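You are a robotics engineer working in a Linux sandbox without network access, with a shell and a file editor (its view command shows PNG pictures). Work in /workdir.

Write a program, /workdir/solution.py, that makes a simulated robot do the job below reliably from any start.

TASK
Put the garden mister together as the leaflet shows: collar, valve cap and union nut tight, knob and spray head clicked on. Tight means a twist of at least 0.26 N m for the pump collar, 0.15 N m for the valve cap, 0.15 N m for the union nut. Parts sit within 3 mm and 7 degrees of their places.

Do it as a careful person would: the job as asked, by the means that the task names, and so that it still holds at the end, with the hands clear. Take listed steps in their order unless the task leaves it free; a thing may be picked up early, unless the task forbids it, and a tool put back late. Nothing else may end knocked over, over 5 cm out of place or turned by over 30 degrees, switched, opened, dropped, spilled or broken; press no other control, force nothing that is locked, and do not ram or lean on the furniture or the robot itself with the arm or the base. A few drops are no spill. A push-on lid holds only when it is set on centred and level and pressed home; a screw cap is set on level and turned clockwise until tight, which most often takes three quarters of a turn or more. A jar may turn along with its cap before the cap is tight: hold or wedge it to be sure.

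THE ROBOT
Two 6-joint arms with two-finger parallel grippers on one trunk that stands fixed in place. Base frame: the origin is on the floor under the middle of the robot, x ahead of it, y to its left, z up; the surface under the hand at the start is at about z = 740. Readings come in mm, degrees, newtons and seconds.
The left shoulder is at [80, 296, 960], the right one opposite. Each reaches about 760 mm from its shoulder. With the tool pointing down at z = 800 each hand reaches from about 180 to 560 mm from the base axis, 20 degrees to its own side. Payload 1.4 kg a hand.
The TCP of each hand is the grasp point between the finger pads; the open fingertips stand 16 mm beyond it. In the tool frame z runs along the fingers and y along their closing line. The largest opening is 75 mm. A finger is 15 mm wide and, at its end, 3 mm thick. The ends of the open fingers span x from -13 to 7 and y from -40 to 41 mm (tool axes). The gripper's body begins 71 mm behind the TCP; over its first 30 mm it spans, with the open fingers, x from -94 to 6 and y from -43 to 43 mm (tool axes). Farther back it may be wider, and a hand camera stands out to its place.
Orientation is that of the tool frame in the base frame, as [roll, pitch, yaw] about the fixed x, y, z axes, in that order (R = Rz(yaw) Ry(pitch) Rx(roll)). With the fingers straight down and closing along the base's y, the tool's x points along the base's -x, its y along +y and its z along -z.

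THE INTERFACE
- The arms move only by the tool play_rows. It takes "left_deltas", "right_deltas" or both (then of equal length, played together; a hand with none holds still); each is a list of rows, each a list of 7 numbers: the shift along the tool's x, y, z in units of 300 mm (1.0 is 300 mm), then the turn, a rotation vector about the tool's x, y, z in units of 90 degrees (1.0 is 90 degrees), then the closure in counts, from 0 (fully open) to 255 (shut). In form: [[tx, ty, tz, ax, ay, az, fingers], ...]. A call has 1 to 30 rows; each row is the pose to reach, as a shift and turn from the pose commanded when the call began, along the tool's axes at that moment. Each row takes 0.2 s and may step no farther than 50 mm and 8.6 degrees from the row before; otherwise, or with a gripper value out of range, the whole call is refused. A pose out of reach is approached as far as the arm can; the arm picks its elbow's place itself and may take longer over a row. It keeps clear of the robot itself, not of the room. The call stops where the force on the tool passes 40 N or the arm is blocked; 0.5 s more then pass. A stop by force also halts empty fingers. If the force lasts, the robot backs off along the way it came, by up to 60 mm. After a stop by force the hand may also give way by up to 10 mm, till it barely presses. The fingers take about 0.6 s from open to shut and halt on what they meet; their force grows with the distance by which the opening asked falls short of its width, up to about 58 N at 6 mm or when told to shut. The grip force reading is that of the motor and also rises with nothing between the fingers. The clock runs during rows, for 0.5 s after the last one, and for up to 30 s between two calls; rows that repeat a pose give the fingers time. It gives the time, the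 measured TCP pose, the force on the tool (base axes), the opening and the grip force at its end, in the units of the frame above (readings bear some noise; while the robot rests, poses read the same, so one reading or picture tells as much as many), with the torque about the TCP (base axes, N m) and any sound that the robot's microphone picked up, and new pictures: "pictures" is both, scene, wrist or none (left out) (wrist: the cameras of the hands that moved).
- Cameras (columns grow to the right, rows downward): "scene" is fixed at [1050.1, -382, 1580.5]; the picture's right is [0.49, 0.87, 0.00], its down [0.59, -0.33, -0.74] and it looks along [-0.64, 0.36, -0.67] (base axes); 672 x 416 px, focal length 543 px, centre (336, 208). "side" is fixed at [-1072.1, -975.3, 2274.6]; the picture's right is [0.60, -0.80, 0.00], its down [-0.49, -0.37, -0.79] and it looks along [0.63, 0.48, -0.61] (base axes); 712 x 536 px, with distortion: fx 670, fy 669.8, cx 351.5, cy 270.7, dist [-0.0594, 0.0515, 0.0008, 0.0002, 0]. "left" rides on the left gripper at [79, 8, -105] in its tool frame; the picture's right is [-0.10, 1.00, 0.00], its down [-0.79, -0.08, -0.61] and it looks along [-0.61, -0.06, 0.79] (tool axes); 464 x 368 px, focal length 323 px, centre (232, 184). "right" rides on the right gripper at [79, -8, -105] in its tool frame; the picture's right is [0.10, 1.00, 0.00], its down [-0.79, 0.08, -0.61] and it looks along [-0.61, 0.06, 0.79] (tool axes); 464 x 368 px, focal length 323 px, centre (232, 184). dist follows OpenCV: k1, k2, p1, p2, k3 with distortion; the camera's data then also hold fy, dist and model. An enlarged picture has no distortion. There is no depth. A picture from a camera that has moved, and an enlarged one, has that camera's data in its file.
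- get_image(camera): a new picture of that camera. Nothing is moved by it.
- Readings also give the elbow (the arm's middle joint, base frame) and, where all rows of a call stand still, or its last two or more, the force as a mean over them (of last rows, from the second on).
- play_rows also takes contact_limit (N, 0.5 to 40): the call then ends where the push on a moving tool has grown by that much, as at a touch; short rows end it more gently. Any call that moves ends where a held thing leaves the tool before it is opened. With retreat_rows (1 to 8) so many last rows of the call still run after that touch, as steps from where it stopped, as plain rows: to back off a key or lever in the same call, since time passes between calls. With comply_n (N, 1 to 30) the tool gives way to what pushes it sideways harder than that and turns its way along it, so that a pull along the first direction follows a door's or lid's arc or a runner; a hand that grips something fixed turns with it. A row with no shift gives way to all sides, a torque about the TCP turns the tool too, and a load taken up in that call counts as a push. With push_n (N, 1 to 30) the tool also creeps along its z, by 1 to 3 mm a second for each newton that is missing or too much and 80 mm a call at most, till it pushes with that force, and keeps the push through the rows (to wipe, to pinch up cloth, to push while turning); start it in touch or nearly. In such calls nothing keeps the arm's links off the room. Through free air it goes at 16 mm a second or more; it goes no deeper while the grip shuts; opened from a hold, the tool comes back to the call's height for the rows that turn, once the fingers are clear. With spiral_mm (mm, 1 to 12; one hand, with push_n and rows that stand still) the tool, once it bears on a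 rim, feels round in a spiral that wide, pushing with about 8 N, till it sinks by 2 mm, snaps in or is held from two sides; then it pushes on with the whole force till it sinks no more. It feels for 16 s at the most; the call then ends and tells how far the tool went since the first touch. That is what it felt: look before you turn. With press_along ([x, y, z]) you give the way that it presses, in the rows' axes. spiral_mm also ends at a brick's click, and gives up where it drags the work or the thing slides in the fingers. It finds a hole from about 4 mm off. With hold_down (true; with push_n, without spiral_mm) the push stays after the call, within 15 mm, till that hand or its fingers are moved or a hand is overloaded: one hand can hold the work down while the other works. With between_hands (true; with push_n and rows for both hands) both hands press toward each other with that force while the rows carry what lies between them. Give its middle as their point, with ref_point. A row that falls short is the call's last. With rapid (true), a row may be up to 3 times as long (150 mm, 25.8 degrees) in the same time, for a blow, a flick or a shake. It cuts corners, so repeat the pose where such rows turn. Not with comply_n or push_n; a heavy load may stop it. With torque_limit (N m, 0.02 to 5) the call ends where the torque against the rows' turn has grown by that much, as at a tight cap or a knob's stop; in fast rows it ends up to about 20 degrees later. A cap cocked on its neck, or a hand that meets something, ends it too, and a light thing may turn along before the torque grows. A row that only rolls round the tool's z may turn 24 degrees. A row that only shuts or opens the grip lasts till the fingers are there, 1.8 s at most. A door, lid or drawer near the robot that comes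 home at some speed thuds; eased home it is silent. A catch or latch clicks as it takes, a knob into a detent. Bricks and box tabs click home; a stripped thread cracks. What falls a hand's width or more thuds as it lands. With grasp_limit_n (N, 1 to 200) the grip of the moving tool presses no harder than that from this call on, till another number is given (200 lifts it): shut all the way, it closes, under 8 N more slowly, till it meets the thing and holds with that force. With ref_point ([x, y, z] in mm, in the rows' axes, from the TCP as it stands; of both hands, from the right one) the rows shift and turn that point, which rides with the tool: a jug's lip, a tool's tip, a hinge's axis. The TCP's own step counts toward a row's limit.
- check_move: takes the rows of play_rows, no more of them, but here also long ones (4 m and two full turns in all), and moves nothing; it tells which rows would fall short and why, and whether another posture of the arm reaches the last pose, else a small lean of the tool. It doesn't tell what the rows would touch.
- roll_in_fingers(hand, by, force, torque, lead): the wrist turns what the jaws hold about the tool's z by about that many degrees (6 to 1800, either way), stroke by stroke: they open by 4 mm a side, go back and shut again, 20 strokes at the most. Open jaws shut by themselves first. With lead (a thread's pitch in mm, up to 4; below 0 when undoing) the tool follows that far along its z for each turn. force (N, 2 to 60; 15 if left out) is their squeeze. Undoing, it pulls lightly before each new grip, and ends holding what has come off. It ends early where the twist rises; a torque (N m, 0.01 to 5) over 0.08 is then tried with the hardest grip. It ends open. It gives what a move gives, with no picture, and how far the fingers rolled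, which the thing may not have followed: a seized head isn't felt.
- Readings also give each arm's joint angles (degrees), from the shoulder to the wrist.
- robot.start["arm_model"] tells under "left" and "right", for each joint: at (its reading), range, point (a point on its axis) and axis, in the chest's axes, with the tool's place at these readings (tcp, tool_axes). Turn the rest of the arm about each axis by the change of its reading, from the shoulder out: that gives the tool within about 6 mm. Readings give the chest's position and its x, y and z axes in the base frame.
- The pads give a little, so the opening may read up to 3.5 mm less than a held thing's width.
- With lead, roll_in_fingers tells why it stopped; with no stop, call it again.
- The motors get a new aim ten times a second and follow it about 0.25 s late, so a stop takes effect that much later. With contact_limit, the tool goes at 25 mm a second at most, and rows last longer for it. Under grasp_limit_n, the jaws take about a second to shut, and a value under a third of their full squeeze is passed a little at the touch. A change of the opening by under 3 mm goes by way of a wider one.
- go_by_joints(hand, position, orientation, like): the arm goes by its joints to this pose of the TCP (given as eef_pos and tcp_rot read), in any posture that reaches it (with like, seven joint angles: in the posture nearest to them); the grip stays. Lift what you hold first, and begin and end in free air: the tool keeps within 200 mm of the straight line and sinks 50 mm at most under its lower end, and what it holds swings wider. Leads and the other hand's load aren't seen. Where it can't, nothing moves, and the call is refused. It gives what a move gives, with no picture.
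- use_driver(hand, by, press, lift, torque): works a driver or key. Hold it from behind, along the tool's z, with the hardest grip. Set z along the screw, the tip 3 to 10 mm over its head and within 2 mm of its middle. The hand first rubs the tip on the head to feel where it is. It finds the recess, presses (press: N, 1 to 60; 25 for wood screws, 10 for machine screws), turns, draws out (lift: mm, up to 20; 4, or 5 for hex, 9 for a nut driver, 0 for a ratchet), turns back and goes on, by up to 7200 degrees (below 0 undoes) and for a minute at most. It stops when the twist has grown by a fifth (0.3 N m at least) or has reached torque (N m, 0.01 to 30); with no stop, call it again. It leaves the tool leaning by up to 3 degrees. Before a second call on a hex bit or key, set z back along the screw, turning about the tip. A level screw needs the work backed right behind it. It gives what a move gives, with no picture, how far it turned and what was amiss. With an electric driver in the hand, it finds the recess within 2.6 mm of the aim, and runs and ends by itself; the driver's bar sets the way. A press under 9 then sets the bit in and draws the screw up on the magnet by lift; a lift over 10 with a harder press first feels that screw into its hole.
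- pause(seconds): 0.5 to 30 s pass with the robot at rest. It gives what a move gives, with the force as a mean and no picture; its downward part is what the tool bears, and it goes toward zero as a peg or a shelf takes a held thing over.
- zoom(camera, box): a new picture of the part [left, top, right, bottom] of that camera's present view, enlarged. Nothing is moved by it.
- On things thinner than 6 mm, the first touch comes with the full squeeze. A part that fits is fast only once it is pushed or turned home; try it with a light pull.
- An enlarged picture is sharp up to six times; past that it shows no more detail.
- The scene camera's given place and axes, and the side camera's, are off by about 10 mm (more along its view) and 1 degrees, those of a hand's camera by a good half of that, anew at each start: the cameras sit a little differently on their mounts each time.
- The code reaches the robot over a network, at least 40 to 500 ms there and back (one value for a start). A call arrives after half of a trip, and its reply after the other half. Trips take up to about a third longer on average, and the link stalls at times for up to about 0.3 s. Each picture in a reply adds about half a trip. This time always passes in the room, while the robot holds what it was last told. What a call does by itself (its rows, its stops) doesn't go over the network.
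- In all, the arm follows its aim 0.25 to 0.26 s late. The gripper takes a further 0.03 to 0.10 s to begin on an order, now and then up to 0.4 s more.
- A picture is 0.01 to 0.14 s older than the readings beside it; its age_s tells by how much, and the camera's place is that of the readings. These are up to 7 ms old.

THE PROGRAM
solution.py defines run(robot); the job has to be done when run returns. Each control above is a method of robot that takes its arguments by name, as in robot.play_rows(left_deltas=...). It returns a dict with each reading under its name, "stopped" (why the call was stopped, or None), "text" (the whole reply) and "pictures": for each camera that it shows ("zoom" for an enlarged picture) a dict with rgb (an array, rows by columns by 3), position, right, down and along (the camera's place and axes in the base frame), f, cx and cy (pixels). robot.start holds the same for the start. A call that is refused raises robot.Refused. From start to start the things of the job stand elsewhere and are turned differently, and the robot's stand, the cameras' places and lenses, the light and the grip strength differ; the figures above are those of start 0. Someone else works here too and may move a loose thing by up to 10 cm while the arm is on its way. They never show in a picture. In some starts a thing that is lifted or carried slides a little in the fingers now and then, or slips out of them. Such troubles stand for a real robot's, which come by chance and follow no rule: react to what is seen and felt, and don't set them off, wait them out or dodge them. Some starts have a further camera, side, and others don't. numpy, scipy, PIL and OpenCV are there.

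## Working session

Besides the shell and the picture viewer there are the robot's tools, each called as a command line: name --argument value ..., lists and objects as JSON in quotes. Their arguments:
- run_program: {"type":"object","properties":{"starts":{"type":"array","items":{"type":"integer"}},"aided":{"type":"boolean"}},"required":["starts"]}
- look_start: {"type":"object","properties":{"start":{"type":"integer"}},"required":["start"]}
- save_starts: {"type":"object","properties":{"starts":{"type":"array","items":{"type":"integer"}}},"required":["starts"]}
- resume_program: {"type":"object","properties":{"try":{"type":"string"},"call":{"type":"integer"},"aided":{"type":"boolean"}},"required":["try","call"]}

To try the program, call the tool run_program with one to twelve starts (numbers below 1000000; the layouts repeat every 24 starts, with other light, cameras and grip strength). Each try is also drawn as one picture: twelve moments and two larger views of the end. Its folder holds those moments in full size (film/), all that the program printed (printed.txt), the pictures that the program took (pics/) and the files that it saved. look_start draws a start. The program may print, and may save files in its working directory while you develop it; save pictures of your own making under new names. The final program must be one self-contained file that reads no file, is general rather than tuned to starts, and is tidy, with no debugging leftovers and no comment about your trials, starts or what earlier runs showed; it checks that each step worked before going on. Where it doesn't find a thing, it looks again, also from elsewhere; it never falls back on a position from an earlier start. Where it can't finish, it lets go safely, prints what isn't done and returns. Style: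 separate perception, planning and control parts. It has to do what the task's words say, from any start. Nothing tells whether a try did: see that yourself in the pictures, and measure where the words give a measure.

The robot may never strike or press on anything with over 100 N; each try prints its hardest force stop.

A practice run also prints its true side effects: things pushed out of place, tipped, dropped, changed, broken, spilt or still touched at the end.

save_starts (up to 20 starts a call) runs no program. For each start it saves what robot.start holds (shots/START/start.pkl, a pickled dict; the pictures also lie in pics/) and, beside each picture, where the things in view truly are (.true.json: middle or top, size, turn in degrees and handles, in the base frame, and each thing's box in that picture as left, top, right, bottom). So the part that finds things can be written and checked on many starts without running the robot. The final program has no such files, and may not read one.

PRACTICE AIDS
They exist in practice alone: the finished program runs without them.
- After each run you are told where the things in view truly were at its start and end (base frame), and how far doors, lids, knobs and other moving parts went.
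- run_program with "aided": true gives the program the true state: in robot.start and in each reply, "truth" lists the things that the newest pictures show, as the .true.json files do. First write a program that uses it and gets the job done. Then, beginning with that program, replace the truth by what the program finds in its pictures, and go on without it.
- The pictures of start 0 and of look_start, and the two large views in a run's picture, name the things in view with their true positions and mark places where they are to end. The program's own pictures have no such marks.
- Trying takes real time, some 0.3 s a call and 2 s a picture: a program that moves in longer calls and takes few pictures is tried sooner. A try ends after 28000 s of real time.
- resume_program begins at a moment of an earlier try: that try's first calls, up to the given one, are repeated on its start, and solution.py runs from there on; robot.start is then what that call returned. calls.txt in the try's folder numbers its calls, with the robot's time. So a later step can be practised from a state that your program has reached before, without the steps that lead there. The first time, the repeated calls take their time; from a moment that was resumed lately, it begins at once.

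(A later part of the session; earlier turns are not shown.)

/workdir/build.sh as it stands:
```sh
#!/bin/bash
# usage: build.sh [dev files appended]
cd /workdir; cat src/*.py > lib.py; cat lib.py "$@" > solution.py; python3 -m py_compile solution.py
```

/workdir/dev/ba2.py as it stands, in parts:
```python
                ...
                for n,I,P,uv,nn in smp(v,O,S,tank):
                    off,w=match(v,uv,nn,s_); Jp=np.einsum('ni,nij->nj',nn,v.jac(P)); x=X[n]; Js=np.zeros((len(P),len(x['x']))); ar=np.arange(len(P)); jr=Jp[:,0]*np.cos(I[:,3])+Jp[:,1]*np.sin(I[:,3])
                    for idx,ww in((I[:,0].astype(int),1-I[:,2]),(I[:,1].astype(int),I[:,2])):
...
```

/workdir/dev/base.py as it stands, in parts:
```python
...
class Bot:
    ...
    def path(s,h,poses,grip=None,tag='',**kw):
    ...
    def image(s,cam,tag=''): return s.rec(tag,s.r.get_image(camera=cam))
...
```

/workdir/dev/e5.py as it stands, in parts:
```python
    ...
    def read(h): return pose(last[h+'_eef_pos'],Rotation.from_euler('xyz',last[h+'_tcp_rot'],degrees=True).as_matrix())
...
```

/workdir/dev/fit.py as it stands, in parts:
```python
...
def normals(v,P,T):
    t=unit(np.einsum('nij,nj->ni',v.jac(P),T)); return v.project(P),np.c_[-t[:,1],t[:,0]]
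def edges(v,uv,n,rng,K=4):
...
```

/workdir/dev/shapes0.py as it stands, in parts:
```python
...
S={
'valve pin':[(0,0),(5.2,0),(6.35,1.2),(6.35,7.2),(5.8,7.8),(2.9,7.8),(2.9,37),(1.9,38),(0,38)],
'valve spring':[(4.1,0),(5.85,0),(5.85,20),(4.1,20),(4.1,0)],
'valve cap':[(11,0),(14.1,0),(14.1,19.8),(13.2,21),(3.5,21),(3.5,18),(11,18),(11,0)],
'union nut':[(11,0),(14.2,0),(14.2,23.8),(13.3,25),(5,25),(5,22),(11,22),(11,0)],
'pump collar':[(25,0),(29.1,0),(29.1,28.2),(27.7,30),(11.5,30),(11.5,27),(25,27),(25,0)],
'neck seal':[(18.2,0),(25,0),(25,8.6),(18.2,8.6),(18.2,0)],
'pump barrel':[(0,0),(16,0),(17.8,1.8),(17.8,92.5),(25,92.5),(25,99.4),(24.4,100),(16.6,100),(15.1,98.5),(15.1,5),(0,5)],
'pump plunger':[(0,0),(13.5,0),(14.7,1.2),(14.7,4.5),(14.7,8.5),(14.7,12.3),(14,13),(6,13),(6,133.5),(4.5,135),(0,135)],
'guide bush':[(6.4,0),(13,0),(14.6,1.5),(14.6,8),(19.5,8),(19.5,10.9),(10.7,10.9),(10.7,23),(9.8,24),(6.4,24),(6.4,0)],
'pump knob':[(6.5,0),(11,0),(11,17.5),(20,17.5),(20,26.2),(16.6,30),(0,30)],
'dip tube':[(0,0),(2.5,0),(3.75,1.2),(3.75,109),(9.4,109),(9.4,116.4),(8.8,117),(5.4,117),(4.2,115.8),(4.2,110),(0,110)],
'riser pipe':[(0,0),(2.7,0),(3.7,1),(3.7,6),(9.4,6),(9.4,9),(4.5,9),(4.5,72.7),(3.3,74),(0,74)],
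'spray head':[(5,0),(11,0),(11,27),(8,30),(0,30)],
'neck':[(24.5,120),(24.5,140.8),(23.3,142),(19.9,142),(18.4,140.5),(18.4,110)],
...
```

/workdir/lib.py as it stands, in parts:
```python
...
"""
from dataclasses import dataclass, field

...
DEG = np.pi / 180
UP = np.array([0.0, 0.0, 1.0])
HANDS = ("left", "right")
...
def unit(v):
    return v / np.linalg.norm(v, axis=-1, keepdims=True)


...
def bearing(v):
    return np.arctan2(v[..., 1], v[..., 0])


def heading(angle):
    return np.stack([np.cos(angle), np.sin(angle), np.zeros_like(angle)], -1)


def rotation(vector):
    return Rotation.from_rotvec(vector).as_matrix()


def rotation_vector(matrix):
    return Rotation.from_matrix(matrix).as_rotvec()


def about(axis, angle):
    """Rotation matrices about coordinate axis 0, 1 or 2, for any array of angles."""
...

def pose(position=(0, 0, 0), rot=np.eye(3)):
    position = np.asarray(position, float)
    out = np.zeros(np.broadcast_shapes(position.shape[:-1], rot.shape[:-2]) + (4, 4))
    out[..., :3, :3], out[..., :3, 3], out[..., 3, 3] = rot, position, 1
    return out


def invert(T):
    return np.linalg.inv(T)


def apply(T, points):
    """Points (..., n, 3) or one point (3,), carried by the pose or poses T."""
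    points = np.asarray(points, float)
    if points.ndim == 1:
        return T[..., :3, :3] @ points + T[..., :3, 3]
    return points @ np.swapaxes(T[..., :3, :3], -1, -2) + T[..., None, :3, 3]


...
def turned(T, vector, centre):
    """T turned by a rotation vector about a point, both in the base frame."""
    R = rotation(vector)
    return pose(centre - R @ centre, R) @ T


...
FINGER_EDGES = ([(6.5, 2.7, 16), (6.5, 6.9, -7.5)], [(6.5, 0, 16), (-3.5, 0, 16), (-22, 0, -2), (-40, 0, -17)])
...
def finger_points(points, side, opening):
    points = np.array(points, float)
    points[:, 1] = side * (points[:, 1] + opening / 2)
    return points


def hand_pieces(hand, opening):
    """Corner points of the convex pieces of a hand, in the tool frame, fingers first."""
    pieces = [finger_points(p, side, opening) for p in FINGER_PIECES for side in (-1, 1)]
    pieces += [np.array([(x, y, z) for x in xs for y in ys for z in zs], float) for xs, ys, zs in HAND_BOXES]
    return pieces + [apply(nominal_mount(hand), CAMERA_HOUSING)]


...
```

View /workdir/tmp/v.png

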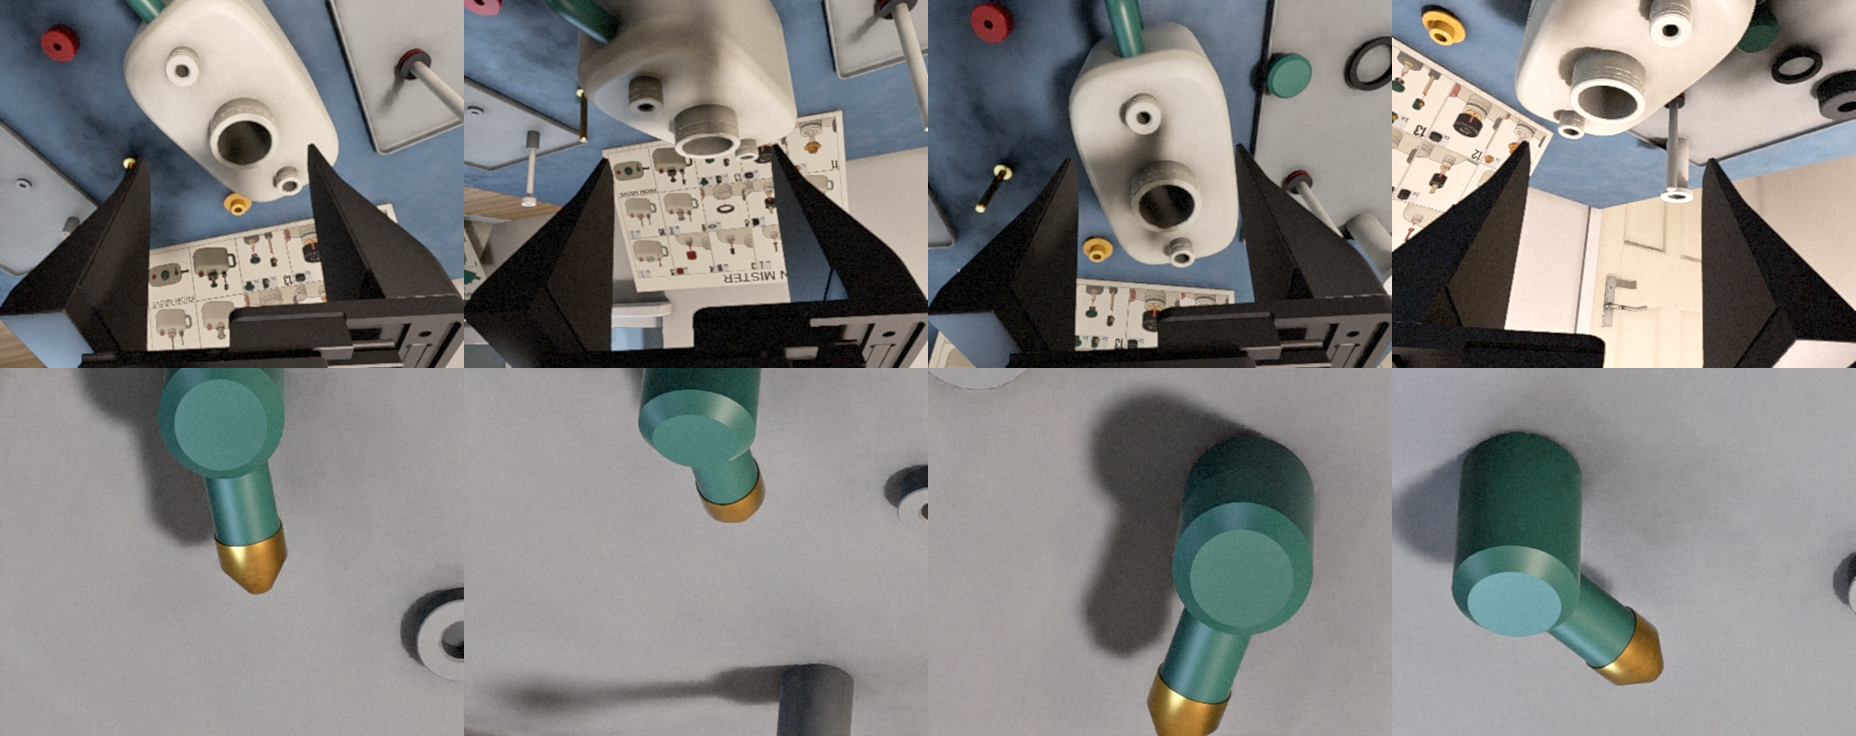

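```bash
cd /workdir && cat > src/b_parts.py <<'E'
# ======================================================================================
# Models of the parts
# ======================================================================================


class Lathe:
    """A solid of revolution about z, given by its profile of (radius, height), the outside running upwards."""

    def __init__(self, *profile, open_ends=False):
        self.profile = np.array(profile, float)
        closed = np.allclose(self.profile[0], self.profile[-1])
        self.rims = self.profile[1:-1] if open_ends else self.profile[:-1] if closed else self.profile

    def blocks(self, eye, points, margin=0.25):
        """Whether the solid lies between the eye and each point."""
        d = unit(eye - points)
        (x, y, z), (dx, dy, dz) = points.T[:, :, None], d.T[:, :, None]
        (r0, z0), (r1, z1) = self.profile[:-1].T, self.profile[1:].T
        with np.errstate(all="ignore"):
            t = (z0 - z) / dz
            r = np.hypot(x + t * dx, y + t * dy)
            hit = (z0 == z1) & (t > margin) & ((r - r0) * (r - r1) < 0)
            slope = (r1 - r0) / (z1 - z0)
            r = r0 + slope * (z - z0)
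            a, b = dx ** 2 + dy ** 2 - (slope * dz) ** 2, x * dx + y * dy - r * slope * dz
            root = np.sqrt(b * b - a * (x ** 2 + y ** 2 - r ** 2))
            for t in ((-b - root) / a, (-b + root) / a):
                hit |= (root > margin * abs(a)) & (t > margin) & ((z + t * dz - z0) * (z + t * dz - z1) <= 0)
        return hit.any(1)

    def edges(self, eye, step):
        """Points and tangents along the rims and the contour lines."""
        found = []
        for r, z in self.rims[self.rims[:, 0] > 0.5]:
            count = int(np.clip(2 * np.pi * r / step, 10, 90))
            angle = bearing(eye) + (np.arange(count) + 0.5) * 2 * np.pi / count
            found.append((r * heading(angle) + z * UP, heading(angle + np.pi / 2)))
        for (r0, z0), (r1, z1) in zip(self.profile[:-1], self.profile[1:]):
            if z1 - z0 > 2.4:
                cosine = (r0 - (r1 - r0) * (z0 - eye[2]) / (z1 - z0)) / (np.hypot(*eye[:2]) + 1e-6)
                for side in (-1, 1) if abs(cosine) < 1 else ():
                    out = heading(bearing(eye) + side * np.arccos(cosine))
                    found += Wire([r0 * out + z0 * UP, r1 * out + z1 * UP]).edges(eye, step)
        return found


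class Wire:
    """A line through corner points that shows as an edge and hides nothing."""

    def __init__(self, corners):
        self.corners = np.array(corners, float)

    def blocks(self, eye, points):
        return np.zeros(len(points), bool)

    def edges(self, eye, step):
        found = []
        for a, b in zip(self.corners[:-1], self.corners[1:]):
            count = int(np.clip(np.linalg.norm(b - a) / step, 1, 45))
            found.append((a + (np.arange(count)[:, None] + 0.5) / count * (b - a), np.tile(unit(b - a), (count, 1))))
        return found


class Block:
    """The convex hull of some points, which hides things but shows no edges."""

    def __init__(self, corners, margin=0.0):
        self.planes = np.unique(ConvexHull(corners).equations.round(6), axis=0) - [0, 0, 0, margin]

    def blocks(self, eye, points):
        start = points @ self.planes[:, :3].T + self.planes[:, 3]
        rate = (eye - points) @ self.planes[:, :3].T + 1e-9
        enter = np.where(rate < 0, -start / rate, 0).max(1)
        return enter < np.where(rate > 0, -start / rate, 1).min(1)

    def edges(self, eye, step):
        return []


@dataclass
class Body:
    """Shapes, each with its pose in the body, at a pose in the base frame."""

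    pieces: list
    pose: np.ndarray

    def blocks(self, eye, points):
        hit = np.zeros(len(points), bool)
        for shape, seat in self.pieces:
            local = invert(self.pose @ seat)
            hit |= shape.blocks(apply(local, eye), apply(local, points))
        return hit

    def outline(self, eye, step):
        """Points and tangents of the edges that the body itself does not hide from the eye."""
        points, tangents = [], []
        for shape, seat in self.pieces:
            T = self.pose @ seat
            for p, t in shape.edges(apply(invert(T), eye), step):
                points.append(apply(T, p))
                tangents.append(t @ T[:3, :3].T)
        points, tangents = np.concatenate(points), np.concatenate(tangents)
        seen = ~self.blocks(eye, points)
        return points[seen], tangents[seen]


@dataclass(eq=False)
class Kind:
    """What a part looks like. Its origin is on its axis at its foot.

    `colours` are rings (radius, height, colour) on the round main shape. A part that is not round has `extras`,
    further shapes with their poses, and `marks`, coloured points (x, y, z, colour) that tell how it is turned.
    """

    name: str
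    shape: Lathe
    colours: list
    extras: list = field(default_factory=list)
    marks: list = field(default_factory=list)

    @property
    def radius(self):
        return self.shape.profile[:, 0].max()

    @property
    def height(self):
        return self.shape.profile[:, 1].max()

    def body(self, T):
        return Body([(self.shape, pose())] + self.extras, T)


def threaded_port(outer, bore, top, chamfer):
    return Lathe((outer, 120), (outer, top - chamfer), (outer - chamfer, top), (bore + 1.3, top), (bore, top - 1.3),
                 (bore, 115), open_ends=True)


PORT_SPACING = 67.0
VALVE_PORT = [(threaded_port(10.5, 6.75, 137.5, 0.8), pose([PORT_SPACING, 0, 0]))]
OUTLET_PORT = [(threaded_port(10.5, 4.25, 137.5, 0.8), pose([-PORT_SPACING, 0, 0]))]
TANK_HULL = [(sx * x, sy * y, z) for sx in (-1, 1) for sy in (-1, 1) for z, inset in ((0, 0), (108, 0), (119.5, 12))
             for x, y in ((100 - inset, 30), (92 - inset, 50 - inset), (70, 58 - inset))]
NOZZLE = Lathe((6.3, 10), (6.3, 25), (7, 25), (7, 30), (2, 36), (0, 36), open_ends=True)

TANK = Kind("tank", threaded_port(24.6, 18.45, 142, 1.2), [(21.5, 142, "white"), (24.6, 131, "white")],
            VALVE_PORT + OUTLET_PORT + [(Block(TANK_HULL), pose())],
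            [(x, y, 120, "white") for x in (-85, -42, 42, 85) for y in (-28, 28)]
            + [(x, 0, z, "green") for x, z in ((-110, 104), (-120, 104), (-130, 100), (-139, 85), (-139, 65))])
PIN = Kind("valve pin", Lathe((0, 0), (5.2, 0), (6.4, 1.2), (6.4, 7.3), (5.8, 7.8), (2.9, 7.8), (2.9, 37), (1.9, 38), (0, 38)),
           [(6.4, 4, "red"), (4.6, 7.8, "red"), (2.9, 18, "red"), (2.9, 30, "red")])
SPRING = Kind("valve spring", Lathe((4.3, 0), (5.9, 0), (5.9, 20), (4.3, 20), (4.3, 0)),
              [(5.9, 5, "steel"), (5.9, 14, "steel"), (5.1, 20, "steel")])
CAP = Kind("valve cap", Lathe((11, 0), (14.2, 0), (14.2, 19.8), (13.2, 21), (3.55, 21), (3.55, 18), (11, 18), (11, 0)),
           [(14.2, 10, "red"), (7, 21, "red"), (11.5, 21, "red")])
TUBE = Kind("dip tube", Lathe((0, 0), (2.5, 0), (3.85, 1.2), (3.85, 109), (9.45, 109), (9.45, 116.4), (8.8, 117), (5.4, 117),
                              (4.2, 115.8), (4.2, 110), (0, 110)),
            [(3.85, z, "white") for z in (45, 65, 85)] + [(7.2, 117, "white")])
RISER = Kind("riser pipe", Lathe((0, 0), (2.7, 0), (3.7, 1), (3.7, 6), (9.45, 6), (9.45, 9), (4.45, 9), (4.45, 72.7),
                                 (3.3, 74), (0, 74)),
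             [(7.2, 9, "brass")] + [(4.45, z, "brass") for z in (25, 45, 65)])
NUT = Kind("union nut", Lathe((11, 0), (14.3, 0), (14.3, 23.8), (13.3, 25), (5, 25), (5, 22), (11, 22), (11, 0)),
           [(14.3, 12, "black"), (8, 25, "black"), (11.5, 25, "black")])
SEAL = Kind("neck seal", Lathe((18.3, 0), (25.1, 0), (25.1, 8.5), (18.3, 8.5), (18.3, 0)),
            [(21.7, 8.5, "black"), (25.1, 4, "black")])
BARREL = Kind("pump barrel", Lathe((0, 0), (16, 0), (17.9, 1.8), (17.9, 92.4), (25.2, 92.4), (25.2, 99.4), (24.5, 100),
                                   (16.6, 100), (15.15, 98.5), (15.15, 5), (0, 5)),
              [(17.9, 25, "white"), (17.9, 60, "white"), (20.5, 100, "white")])
PLUNGER = Kind("pump plunger", Lathe((0, 0), (13.5, 0), (14.8, 1.2), (14.8, 12.3), (14, 13), (6, 13), (6, 133.5), (4.5, 135),
                                     (0, 135)),
               [(10.5, 13, "black")] + [(6, z, "white") for z in (40, 80, 120)])
BUSH = Kind("guide bush", Lathe((6.25, 0), (13, 0), (14.6, 1.5), (14.6, 8), (19.6, 8), (19.6, 10.8), (10.7, 10.8), (10.7, 23),
                                (9.8, 24), (6.25, 24), (6.25, 0)),
            [(15.5, 10.8, "orange"), (10.7, 17, "orange"), (8.3, 24, "orange")])
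COLLAR = Kind("pump collar", Lathe((25.5, 0), (29.2, 0), (29.2, 28.2), (27.7, 29.9), (11.55, 29.9), (11.55, 27), (25.5, 27),
                                   (25.5, 0)),
              [(29.2, 14, "black"), (16, 29.9, "black"), (24, 29.9, "black")])
HEAD = Kind("spray head", Lathe((4.6, 0), (11, 0), (11, 27), (8, 30), (0, 30)),
            [(11, 8, "green"), (11, 20, "green"), (5, 30, "green")],
            [(NOZZLE, pose([0, 0, 21], about(1, np.pi / 2)))],
            [(x, 0, 21, colour) for x, colour in ((17, "green"), (21, "green"), (28, "brass"), (31, "brass"))])
KNOB = Kind("pump knob", Lathe((6.2, 0), (11, 0), (11, 17.7), (20.1, 17.7), (20.1, 26.3), (16.6, 30), (0, 30)),
            [(20.1, 22, "green"), (6, 30, "green"), (14, 30, "green")])
KINDS = (TANK, PIN, SPRING, CAP, TUBE, RISER, NUT, SEAL, BARREL, PLUNGER, BUSH, COLLAR, HEAD, KNOB)


E
cat > src/d_vision.py <<'E'
# ======================================================================================
# Perception: fitting a model to the edges of a picture
# ======================================================================================
# A small motion of a body is a twist: three shifts, then three turns about its origin.

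PICTURE_SIZE = np.array([464, 368])
EDGE_CONTRAST = 0.05


def spread(shift, turn, rise=None, spin=None):
    """A covariance of twists; `rise` and `spin` are along and about the vertical."""
    return np.diag(np.square([shift, shift, shift if rise is None else rise, turn, turn, turn if spin is None else spin]))


def moved(T, twist):
    return pose(T[:3, 3] + twist[:3], rotation(twist[3:]) @ T[:3, :3])


def twist_between(A, B):
    return np.concatenate([B[..., :3, 3] - A[..., :3, 3],
                           rotation_vector(B[..., :3, :3] @ np.swapaxes(A[..., :3, :3], -1, -2))], -1)


def carry(source, goal):
    """The matrix that turns a twist about one point into the same motion as a twist about another."""
    out = np.eye(6)
    out[:3, 3:] = np.cross(np.eye(3), goal - source).T
    return out


def saturate(contrast, level=EDGE_CONTRAST):
    return contrast ** 2 / (contrast ** 2 + level ** 2)


def camera_pose(picture):
    axes = np.column_stack([picture[k] for k in ("right", "down", "along")])
    return pose(picture["position"], Rotation.from_matrix(axes).as_matrix())


class View:
    """A hand camera's picture, with the camera's best known pose and the bodies that may hide things in it."""

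    def __init__(self, picture, hand, joints, camera, screens=()):
        self.hand, self.joints, self.camera, self.screens = hand, joints, camera, list(screens)
        self.f, self.centre = picture["f"], np.array([picture["cx"], picture["cy"]]) - 0.5
        self.image = cv2.GaussianBlur(np.asarray(picture["rgb"], np.float32), (0, 0), 0.7)
        self.size = np.array(self.image.shape[1::-1])

    @property
    def eye(self):
        return self.camera[:3, 3]

    def local(self, points):
        return (points - self.eye) @ self.camera[:3, :3]

    def project(self, points):
        local = self.local(points)
        return self.centre + self.f * local[..., :2] / np.maximum(local[..., 2:], 1.0)

    def rays(self, pixels):
        flat = (pixels - self.centre) / self.f
        return np.concatenate([flat, np.ones_like(flat[..., :1])], -1) @ self.camera[:3, :3].T

    def frames(self, pixels, margin=3):
        return ((pixels > margin) & (pixels < self.size - 1 - margin)).all(-1)

    def shows(self, points, screens=()):
        seen = self.frames(self.project(points))
        for body in [*self.screens, *screens]:
            if seen.any():
                seen[seen] = ~body.blocks(self.eye, points[seen])
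        return seen

    def pixel_motion(self, points, origin):
        """How the pixels of points move with a twist about the origin: (n, 2, 6)."""
        local, axes = self.local(points), self.camera[:3, :3].T
        shift = self.f / local[:, 2, None, None] * (axes[:2] - (local[:, :2] / local[:, 2:])[:, :, None] * axes[2])
        return np.concatenate([shift, np.cross((points - origin)[:, None], shift)], -1)

    def edges_across(self, pixels, normals, reach, count=4):
        """The offsets and strengths of the strongest edges along each normal."""
        steps = np.arange(-int(reach) - 2, int(reach) + 3.0)
        lines = pixels[:, None] + steps[:, None] * normals[:, None]
        along = normals[:, None, ::-1] * [1, -1]
        values = np.mean([cv2.remap(self.image, (lines + k * along).astype(np.float32), None, cv2.INTER_LINEAR,
                                    borderMode=cv2.BORDER_REPLICATE) for k in (-1.5, 0, 1.5)], 0)
        change = (values[:, 2:] - values[:, :-2]) / 2
        slope = np.linalg.norm(change, axis=-1)
        before, here, after = slope[:, :-2], slope[:, 1:-1], slope[:, 2:]
        peak = (here > before) & (here >= after)
        offsets = steps[2:-2] + peak * 0.5 * (before - after) / np.minimum(before - 2 * here + after, -1e-6)
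        strengths = peak * saturate(np.linalg.norm(change / (values[:, 1:-1] + 25), axis=-1)[:, 1:-1])
        best = np.argsort(-strengths, 1)[:, :count]
        return np.take_along_axis(offsets, best, 1), np.take_along_axis(strengths, best, 1)

    @cached_property
    def edge_maps(self):
        """For eight directions of the normal: how much of an edge there is at each pixel."""
        gx, gy = (cv2.Sobel(self.image, cv2.CV_32F, *order) / 8 / (self.image + 25) for order in ((1, 0), (0, 1)))
        xx, xy, yy = (gx * gx).sum(-1), (gx * gy).sum(-1), (gy * gy).sum(-1)
        maps = []
        for angle in np.arange(8) * np.pi / 8:
            c, s = float(np.cos(angle)), float(np.sin(angle))
            across = c * c * xx + 2 * c * s * xy + s * s * yy
            maps.append(across / (across + 4 * (xx + yy - across) + EDGE_CONTRAST ** 2))
        return maps

    def widened_edge_maps(self, width):
        kernel = np.ones((int(width) | 1,) * 2, np.uint8)
        return np.stack([cv2.GaussianBlur(cv2.dilate(m, kernel), (0, 0), 0.35 * width) for m in self.edge_maps])


def direction_bins(tangents):
    return np.round(np.arctan2(tangents[..., 0], -tangents[..., 1]) / (np.pi / 8)).astype(int) % 8


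@dataclass
class Sighting:
    """A body's fitted pose, and what the picture alone says about twists from there."""

    view: View
    pose: np.ndarray
    information: np.ndarray
    pull: np.ndarray
    quality: float
    share: float


def visible_outline(view, body, screens, spacing):
    depth = max(view.local(body.pose[:3, 3])[2], 80)
    points, tangents = body.outline(view.eye, spacing * depth / view.f)
    seen = view.shows(points, screens)
    motion = view.pixel_motion(points[seen], body.pose[:3, 3])
    tangents = unit(np.einsum("nij,nj->ni", motion[..., :3], tangents[seen]) + 1e-9)
    return view.project(points[seen]), tangents, motion, seen.mean()


def coarse_twists(view, body, prior, screens, count=3):
    """The best few twists on a grid over the ways in which the prior lets the outline move most."""
    pixels, tangents, motion, _ = visible_outline(view, body, screens, 6)
    if len(pixels) < 12:
        return [], 0
    keep = np.linspace(0, len(pixels) - 1, min(len(pixels), 140)).astype(int)
    pixels, tangents, motion = pixels[keep], tangents[keep], motion[keep]
    root = np.linalg.cholesky(prior)
    across = np.einsum("ni,nij->nj", tangents[:, ::-1] * [1, -1], motion) @ root
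    _, sizes, modes = np.linalg.svd(across / np.sqrt(len(pixels)), full_matrices=False)
    step = 1.5
    while np.prod(2 * np.floor(3 * sizes / step) + 1) > 12000:
        step *= 1.2
    axes = [np.arange(-np.floor(3 * s / step), np.floor(3 * s / step) + 1) * step / max(s, 1e-6) for s in sizes]
    grid = np.stack(np.meshgrid(*axes), -1).reshape(-1, 6)
    grid = grid[(grid ** 2).sum(1) < 13]
    twists = grid @ modes @ root.T
    places = np.rint(pixels + (twists @ motion.reshape(-1, 6).T).reshape(len(grid), -1, 2)).astype(int)
    places = np.clip(places, 0, view.size - 1)
    scores = view.widened_edge_maps(1.6 * step)[direction_bins(tangents), places[..., 1], places[..., 0]].mean(1)
    scores -= 0.005 * (grid ** 2).sum(1)
    found = []
    while len(found) < count and scores.max() > 0:
        best = scores.argmax()
        found.append(twists[best])
        scores[np.linalg.norm((grid - grid[best]) * sizes, axis=1) < 2.1 * step] = 0
    return found, step


def refine(view, body, prior, screens, twist, blur):
    """Draws the outline onto the edges near it, with ever less tolerance."""
    stiffness = invert(prior)
    for tolerance in np.geomspace(max(blur, 1.5), 0.8, 5):
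        T = moved(body.pose, twist)
        pixels, tangents, motion, share = visible_outline(view, Body(body.pieces, T), screens, 4)
        if len(pixels) < 15:
            return None
        normals = tangents[:, ::-1] * [1, -1]
        offsets, strengths = view.edges_across(pixels, normals, 3 * tolerance + 1)
        J, change = np.einsum("ni,nij->nj", normals, motion), np.zeros(6)
        for _ in range(3):
            match = strengths * np.exp(-0.5 * ((offsets - (J @ change)[:, None]) / tolerance) ** 2)
            weights = match / (match.sum(1, keepdims=True) + 0.3) / tolerance ** 2 / max(3, len(J) / 40)
            information, pull = (J.T * weights.sum(1)) @ J, J.T @ (weights * offsets).sum(1)
            change = np.linalg.solve(information + stiffness, pull - stiffness @ twist)
        twist = twist + change
    quality = match.max(1).mean() - 0.004 * twist @ stiffness @ twist
    return Sighting(view, moved(body.pose, twist), information, pull - information @ change, quality, share)


def sight(view, body, prior, screens=()):
    """Finds a body near its expected pose; `prior` is the covariance of its twist from there."""
    twists, step = coarse_twists(view, body, prior, screens)
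    found = [refine(view, body, prior, screens, twist, 1.3 * step) for twist in twists]
    return max(filter(None, found), key=lambda s: s.quality, default=None)


def hand_body(hand, opening, T, margin=0.8):
    return Body([(Block(piece, margin), pose()) for piece in hand_pieces(hand, opening)[:-2]], T)


def fit_mount(views, opening):
    """The camera's pose on the hand, from pictures of the open fingers whose cameras are given in the tool frame."""
    fingers = [(Wire(finger_points(edge, side, opening)), pose()) for edge in FINGER_EDGES for side in (-1, 1)]
    eye = views[0].eye
    prior = carry(eye, np.zeros(3)) @ spread(4, 0.6 * DEG) @ carry(eye, np.zeros(3)).T
    found = [sight(view, Body(fingers, pose()), prior) for view in views]
    found = [s for s in found if s and s.quality > 0.35]
    if not found:
        return None
    information = sum(s.information for s in found) + invert(prior)
    pull = sum(s.information @ twist_between(pose(), s.pose) + s.pull for s in found)
    return invert(moved(pose(), np.linalg.solve(information, pull))) @ views[0].camera


E
sed -i 's/^from dataclasses import dataclass, field/from dataclasses import dataclass, field\nfrom functools import cached_property/' src/a_geometry.py
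./build.sh
cat > dev/off.py <<'E'
import sys; sys.path.insert(0,'/workdir')
from lib import *
import pickle,time
def readT(st,h): return pose(st[h+'_eef_pos'],Rotation.from_euler('xyz',st[h+'_tcp_rot'],degrees=True).as_matrix())
def load(s,run='009'):
    d=pickle.load(open(f'/workdir/runs/{run}_start{s}/log.pkl','rb')); return d['log'],d['truth']
def true_poses(truth):
    out={}
    for k in KINDS:
        t=[t for t in truth if t['name'].endswith(k.name)]
        if not t: continue
        t=t[0]; p=np.array([*t['centre'][:2],t['foot_top_z'][0]]); y=t['yaw']*DEG
        if k is TANK: out[k]=pose(p+24*heading(np.array(y)),about(2,y))
        elif k is HEAD: out[k]=pose(p-12.5*heading(np.array(y-np.pi/2)),about(2,y-np.pi/2))
        else: out[k]=pose(p)
    return out
def canvas(v,k=2): return cv2.resize((255*(np.clip(v.image,0,255)/255.)**0.7).astype(np.uint8),None,fx=k,fy=k,interpolation=cv2.INTER_CUBIC)
def dots(im,v,px,col=(0,255,0)):
    k=im.shape[1]/v.size[0]
    for u in px: cv2.circle(im,tuple(int(x) for x in np.round((u+.5)*k-.5)),1 if k>1.5 else 0,col,-1)
def drawbody(im,v,body,col=(0,255,0),screens=()): dots(im,v,visible_outline(v,body,screens,4)[0],col)
def grid(ims,cols,out='/workdir/tmp/v.png'):
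    ims=list(ims); ims+=[0*ims[0]]*(-len(ims)%cols); cv2.imwrite(out,np.vstack([np.hstack(ims[i:i+cols]) for i in range(0,len(ims),cols)])[...,::-1])
E
cat > tmp/t1.py <<'E'
sys=__import__('sys'); sys.path.insert(0,'/workdir/dev')
from off import *
ims=[]
for s in range(12):
    L,truth=load(s)
    for h in HANDS:
        e0=[e for e in L if e['h']==h][0]; M=invert(readT(e0['state'],h))@camera_pose(e0['pic']); w=e0['state'][h+'_width']
        vs=[View(e['pic'],h,None,M) for e in L if e['h']==h and e.get('fingers')]
        t=time.time(); ms=[fit_mount([v],w) for v in vs]
        fingers = [(Wire(finger_points(edge, side, w)), pose()) for edge in FINGER_EDGES for side in (-1, 1)]
        print(s,h[0],*[None if m is None else (twist_between(M,m)/[1,1,1,DEG,DEG,DEG]).round(1) for m in ms],round(time.time()-t,2))
        if s<3:
            for v,m in zip(vs,ms):
                im=canvas(v,1); v.camera=M if m is None else m; drawbody(im,v,Body(fingers,pose())); ims.append(im)
grid(ims,4)
E
rm -f tmp/v.png; python3 tmp/t1.py
```

```text
0 l [ 3.4  3.8 -3.4 -0.6  0.3  0.4] [ 4.2  3.9 -6.   0.1  0.2 -0.2] 0.1
0 r [-2.6  3.1  4.9  0.4  0.3 -0.3] [-2.6  2.9  5.   0.3  0.3 -0.3] 0.09
1 l [-6.4 -1.3  0.9  0.1  0.   0.2] [-5.8 -1.5  1.4  0.1 -0.3  0.1] 0.09
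1 r [ 5.9  0.8 -2.1 -0.4  0.3  0. ] [ 5.9  1.1 -2.7 -0.3  0.4  0.1] 0.09
2 l [ 0.3 -5.6 -4.3 -0.   0.1  0.3] [ 0.4 -5.2 -4.3  0.1  0.   0.5] 0.08
2 r [ 1.9 -0.5  0.2 -0.3  0.4  0.1] [ 2.  -0.8  0.2 -0.4  0.3  0. ] 0.08
3 l [ 4.7 -3.7 -6.6  0.5  0.3 -0.1] [ 4.9 -3.5 -6.7  0.7  0.2 -0.1] 0.09
3 r [-3.  -1.2  6.2 -0.   0.3  0.1] [-2.7 -1.4  6.5 -0.1  0.  -0. ] 0.08
4 l [-3.8  0.4  3.   0.   0.1 -0. ] [-3.8  0.4  2.8  0.1  0.2 -0.1] 0.08
4 r [ 3.7  1.8 -3.6  0.2  0.3 -0.4] [ 3.6  1.5 -3.6  0.1  0.3 -0.4] 0.08
5 l [  3.4  -1.7 -14.   -0.   -0.3   0.4] [  3.4  -1.9 -12.    0.9  -0.2  -0.7] 0.08
5 r [-0.4  3.3 -2.4  0.5  0.1 -0.4] [-0.4  3.1 -2.4  0.4  0.1 -0.5] 0.08
6 l [ 2.8  0.2  1.3 -0.   0.3  0.1] [ 3.  -0.2  1.3 -0.1  0.2 -0.1] 0.09
6 r [ 1.8 -1.4  0.5  0.2  0.4  0.2] [ 2.2 -2.1  0.8 -0.2  0.2  0.3] 0.08
7 l [ 9.1  1.8 -4.3  0.1  0.3 -0.1] [ 9.3  1.9 -5.1  0.2  0.4 -0.2] 0.08
7 r [ 2.5 -7.6  7.8  0.5  0.3 -0.8] [ 5.   1.   2.7 -0.4  0.5  0.5] 0.09
8 l [ 0.6  2.5  0.3 -0.3  0.2 -0. ] [ 0.7  3.   0.4 -0.2  0.1  0.1] 0.08
8 r [ 1.2 -5.6 -1.5  0.3  0.3  0.1] [ 1.5 -5.8 -2.   0.2  0.3  0.1] 0.08
9 l [-5.2 -0.8  8.2  0.2  0.4 -0.3] [-5.1 -0.3  7.9  0.3  0.4 -0.2] 0.08
9 r [ 5.6 -1.9  2.2  0.7  0.3 -0.5] [ 5.5 -2.1  2.3  0.7  0.3 -0.6] 0.08
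10 l [13.7  3.6 -1.3 -1.1  0.8  0.9] None 0.07
10 r [ 0.   4.4 -5.8 -0.1 -0.  -0.3] [ 0.   4.4 -5.8 -0.2 -0.  -0.3] 0.08
11 l [ 2.  -0.2 -3.3 -0.2  0.2  0.1] [ 2.4 -0.  -3.5 -0.2  0.1  0.2] 0.08
11 r [11.   3.9 -0.8  0.2  0.6 -0.6] [11.4  4.2 -1.   0.1  0.4 -0.4] 0.07
```

```bash
cd /workdir && sed -i 's/if s<3:/if (s,h[0]) in ((0,"l"),(5,"l"),(7,"r"),(10,"l"),(11,"r"),(6,"r")):/' tmp/t1.py && python3 tmp/t1.py >/dev/null
```

```text
(no output)
```

View /workdir/tmp/v.png

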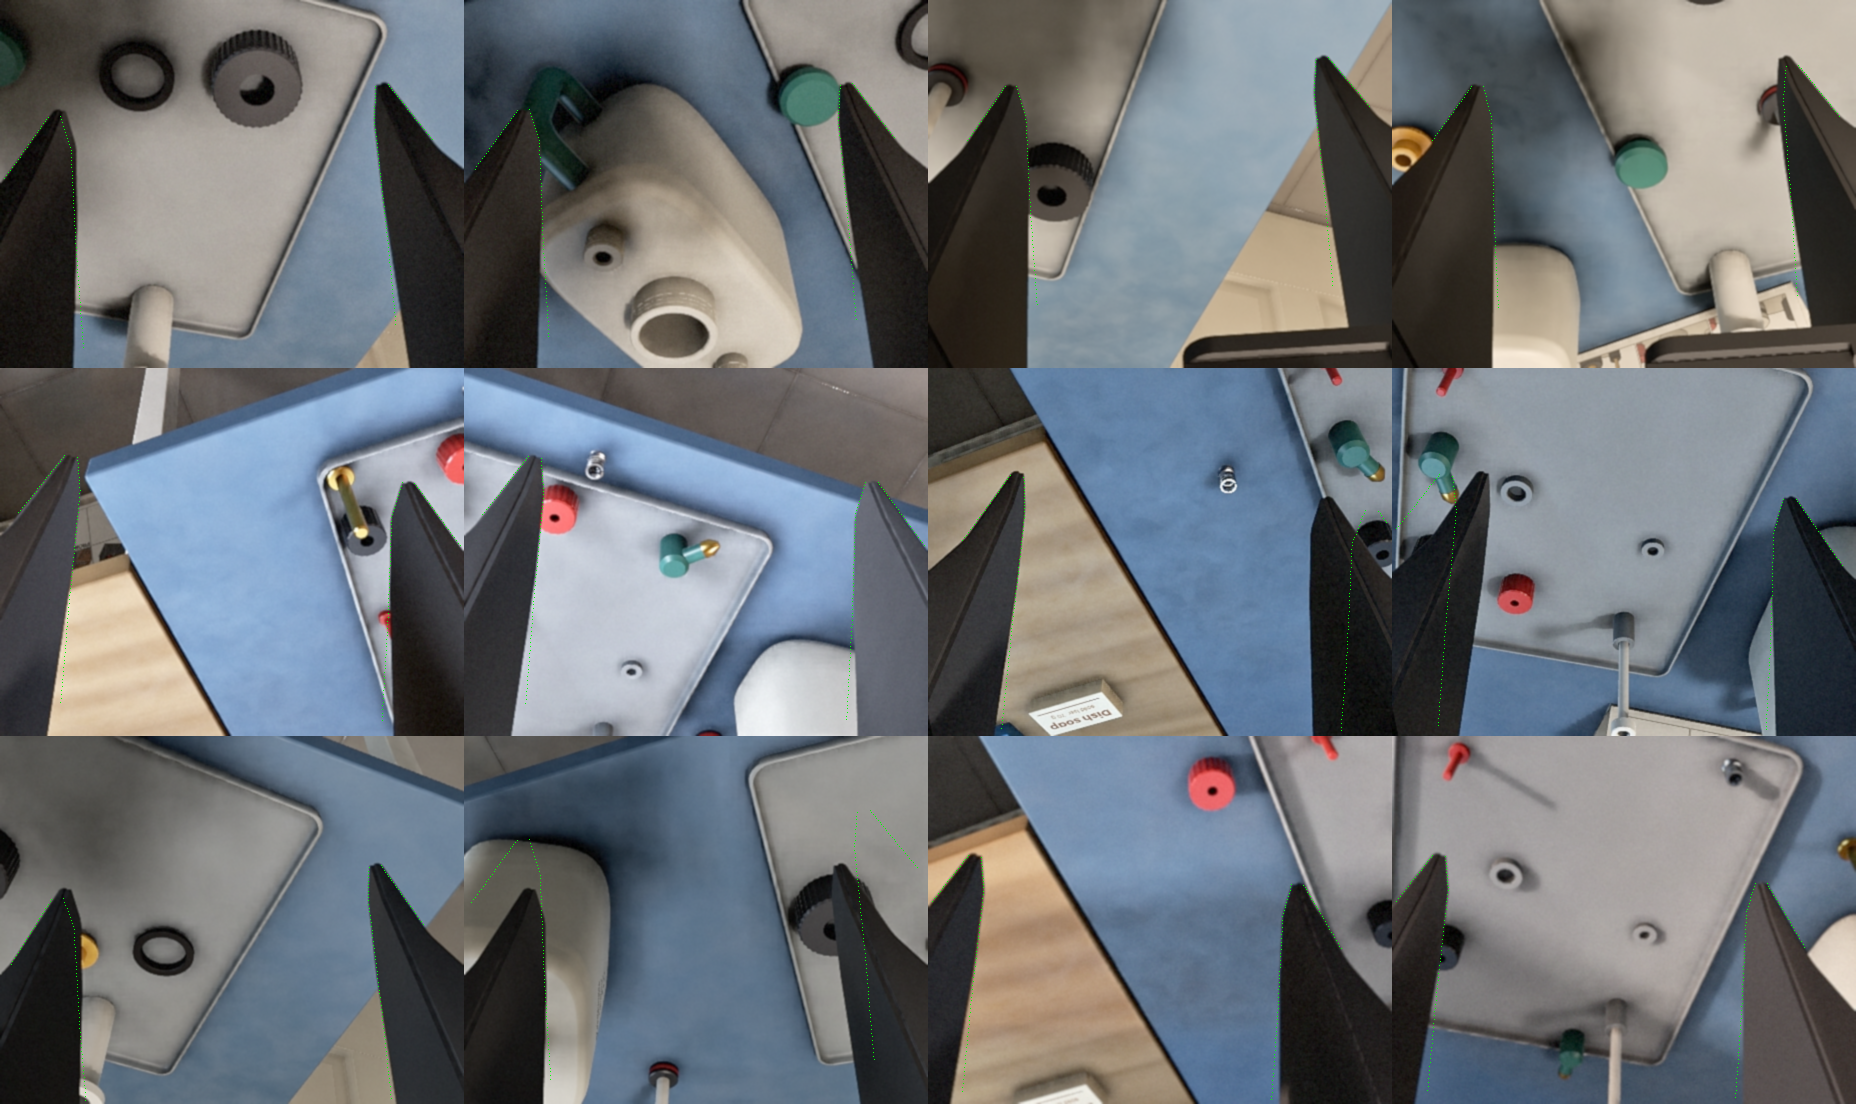

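```bash
cd /workdir && python3 - <<'E'
import re
s=open('src/d_vision.py').read()
s=s.replace('''    return view.project(points[seen]), tangents, motion, seen.mean()
''','''    return points[seen], tangents, motion, seen.mean()
''')
s=s.replace('''    pixels, tangents, motion, _ = visible_outline(view, body, screens, 6)
    if len(pixels) < 12:
        return [], 0
    keep = np.linspace(0, len(pixels) - 1, min(len(pixels), 140)).astype(int)
    pixels, tangents, motion = pixels[keep], tangents[keep], motion[keep]
''','''    points, tangents, motion, _ = visible_outline(view, body, screens, 6)
    if len(points) < 12:
        return [], 0
    keep = np.linspace(0, len(points) - 1, min(len(points), 120)).astype(int)
    points, tangents, motion = points[keep], tangents[keep], motion[keep]
''')
s=s.replace("np.sqrt(len(pixels)), full","np.sqrt(len(points)), full")
s=s.replace('''    places = np.rint(pixels + (twists @ motion.reshape(-1, 6).T).reshape(len(grid), -1, 2)).astype(int)
    places = np.clip(places, 0, view.size - 1)
''','''    origin = body.pose[:3, 3]
    places = view.project(apply(pose(origin + twists[:, :3], rotation(twists[:, 3:])), points - origin))
    places = np.clip(places + 0.5, 0, view.size - 1).astype(int)
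''')
s=s.replace('''        pixels, tangents, motion, share = visible_outline(view, Body(body.pieces, T), screens, 4)
        if len(pixels) < 15:''','''        points, tangents, motion, share = visible_outline(view, Body(body.pieces, T), screens, 4)
        if len(points) < 15:''')
s=s.replace("view.edges_across(pixels, normals, 3","view.edges_across(view.project(points), normals, 3")
s=s.replace("spread(4, 0.6 * DEG)","spread(6, 0.6 * DEG)")
open('src/d_vision.py','w').write(s)
E
sed -i 's/dots(im,v,visible_outline(v,body,screens,4)\[0\],col)/dots(im,v,v.project(visible_outline(v,body,screens,4)[0]),col)/' dev/off.py; ./build.sh
cat > tmp/t2.py <<'E'
sys=__import__('sys'); sys.path.insert(0,'/workdir/dev')
from off import *
import lib
data=[]
for s in range(12):
    L,truth=load(s)
    for h in HANDS:
        e0=[e for e in L if e['h']==h][0]; M=invert(readT(e0['state'],h))@camera_pose(e0['pic']); w=e0['state'][h+'_width']
        data.append((s,h,M,w,[View(e['pic'],h,None,M) for e in L if e['h']==h and e.get('fingers')]))
ED=[np.array([(6.5,2.7,16),(6.5,4.6,4),(6.5,6.9,-7.5)]),np.array([(6.5,0,16),(-3.5,0,16),(-13,0,7),(-22,0,-2),(-31,0,-9.5),(-40,0,-17)])]
for it in range(4):
    lib.FINGER_EDGES=ED; acc={}; tw=[]
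    for s,h,M,w,vs in data:
        for v in vs: v.camera=M
        m=fit_mount(vs,w)
        if m is None: print('fail',s,h); continue
        tw.append(twist_between(M,m)/[1,1,1,DEG,DEG,DEG])
        for v in vs:
            v.camera=m
            for ei,e in enumerate(ED):
                for side in(-1,1):
                    P=finger_points(e,side,w)
                    for k in range(len(P)-1):
                        t=np.linspace(.1,.9,9)[:,None]; X=P[k]+t*(P[k+1]-P[k]); ok=v.frames(v.project(X))
                        if not ok.any(): continue
                        X=X[ok];t=t[ok,0]; mo=v.pixel_motion(X,np.zeros(3))[...,:3]; tg=unit(mo@(P[k+1]-P[k])); n=tg[:,::-1]*[1,-1]
                        off,st=v.edges_across(v.project(X),n,6); W=st*np.exp(-.5*(off/3)**2); j=W.argmax(1); i=np.arange(len(j))
                        jy=np.einsum('ni,ni->n',n,mo[...,1])*side
                        for a,b,c,tt in zip(off[i,j],W[i,j],jy,t):
                            if b>.4: acc.setdefault((ei,k+int(tt>.5),side),[]).append(a/c)
    print('mean',np.mean(tw,0).round(2),'sd',np.std(tw,0).round(2))
    print({k:(round(float(np.median(v)),2)) for k,v in sorted(acc.items())})
    for ei,e in enumerate(ED):
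        for k in range(len(e)):
            if ei==1 and k<3: continue
            e[k,1]+=np.mean([np.median(acc[ei,k,sd]) for sd in(-1,1)])
print(ED)
E
python3 tmp/t2.py
```

```text
mean [ 2.2   0.85 -1.08  0.35  0.34  0.11] sd [5.27 4.15 5.07 1.43 0.39 0.78]
{(0, 0, -1): 0.01, (0, 0, 1): 0.01, (0, 1, -1): 0.05, (0, 1, 1): 0.03, (0, 2, -1): -0.1, (0, 2, 1): -0.1, (1, 0, -1): -0.03, (1, 0, 1): -0.02, (1, 1, -1): -0.11, (1, 1, 1): -0.09, (1, 2, -1): -0.01, (1, 2, 1): 0.0, (1, 3, -1): 0.42, (1, 3, 1): 0.44, (1, 4, -1): 0.35, (1, 4, 1): 0.29, (1, 5, -1): 0.48, (1, 5, 1): 0.07}
mean [ 2.13  0.95 -1.87  0.34  0.47  0.16] sd [4.94 4.55 4.72 1.33 0.63 1.13]
{(0, 0, -1): 0.01, (0, 0, 1): -0.0, (0, 1, -1): 0.04, (0, 1, 1): 0.03, (0, 2, -1): -0.04, (0, 2, 1): -0.03, (1, 0, -1): 0.01, (1, 0, 1): 0.01, (1, 1, -1): -0.05, (1, 1, 1): -0.06, (1, 2, -1): -0.02, (1, 2, 1): -0.02, (1, 3, -1): 0.16, (1, 3, 1): 0.14, (1, 4, -1): 0.73, (1, 4, 1): 0.69, (1, 5, -1): 0.31, (1, 5, 1): -0.02}
mean [ 2.27  0.03 -2.45  0.04  0.48 -0.06] sd [5.32 2.98 5.05 0.25 0.22 0.22]
{(0, 0, -1): 0.01, (0, 0, 1): 0.01, (0, 1, -1): 0.03, (0, 1, 1): 0.03, (0, 2, -1): -0.02, (0, 2, 1): -0.02, (1, 0, -1): 0.02, (1, 0, 1): 0.03, (1, 1, -1): -0.04, (1, 1, 1): -0.04, (1, 2, -1): -0.03, (1, 2, 1): -0.03, (1, 3, -1): -0.03, (1, 3, 1): -0.04, (1, 4, -1): 0.42, (1, 4, 1): 0.39, (1, 5, -1): 0.16, (1, 5, 1): -0.04}
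mean [ 2.54 -0.04 -2.33  0.02  0.37 -0.07] sd [5.35 2.87 5.04 0.27 0.25 0.25]
{(0, 0, -1): -0.0, (0, 0, 1): 0.01, (0, 1, -1): 0.03, (0, 1, 1): 0.03, (0, 2, -1): 0.01, (0, 2, 1): 0.01, (1, 0, -1): 0.03, (1, 0, 1): 0.03, (1, 1, -1): -0.03, (1, 1, 1): -0.03, (1, 2, -1): -0.01, (1, 2, 1): -0.01, (1, 3, -1): -0.03, (1, 3, 1): -0.04, (1, 4, -1): 0.16, (1, 4, 1): 0.15, (1, 5, -1): 0.27, (1, 5, 1): 0.09}
[array([[ 6.5       ,  2.73157292, 16.        ],
       [ 6.5       ,  4.73486162,  4.        ],
       [ 6.5       ,  6.75183733, -7.5       ]]), array([[  6.5       ,   0.        ,  16.        ],
       [ -3.5       ,   0.        ,  16.        ],
       [-13.        ,   0.        ,   7.        ],
       [-22.        ,   0.50982781,  -2.        ],
       [-31.        ,   1.58175822,  -9.5       ],
       [-40.        ,   0.66124728, -17.        ]])]
```

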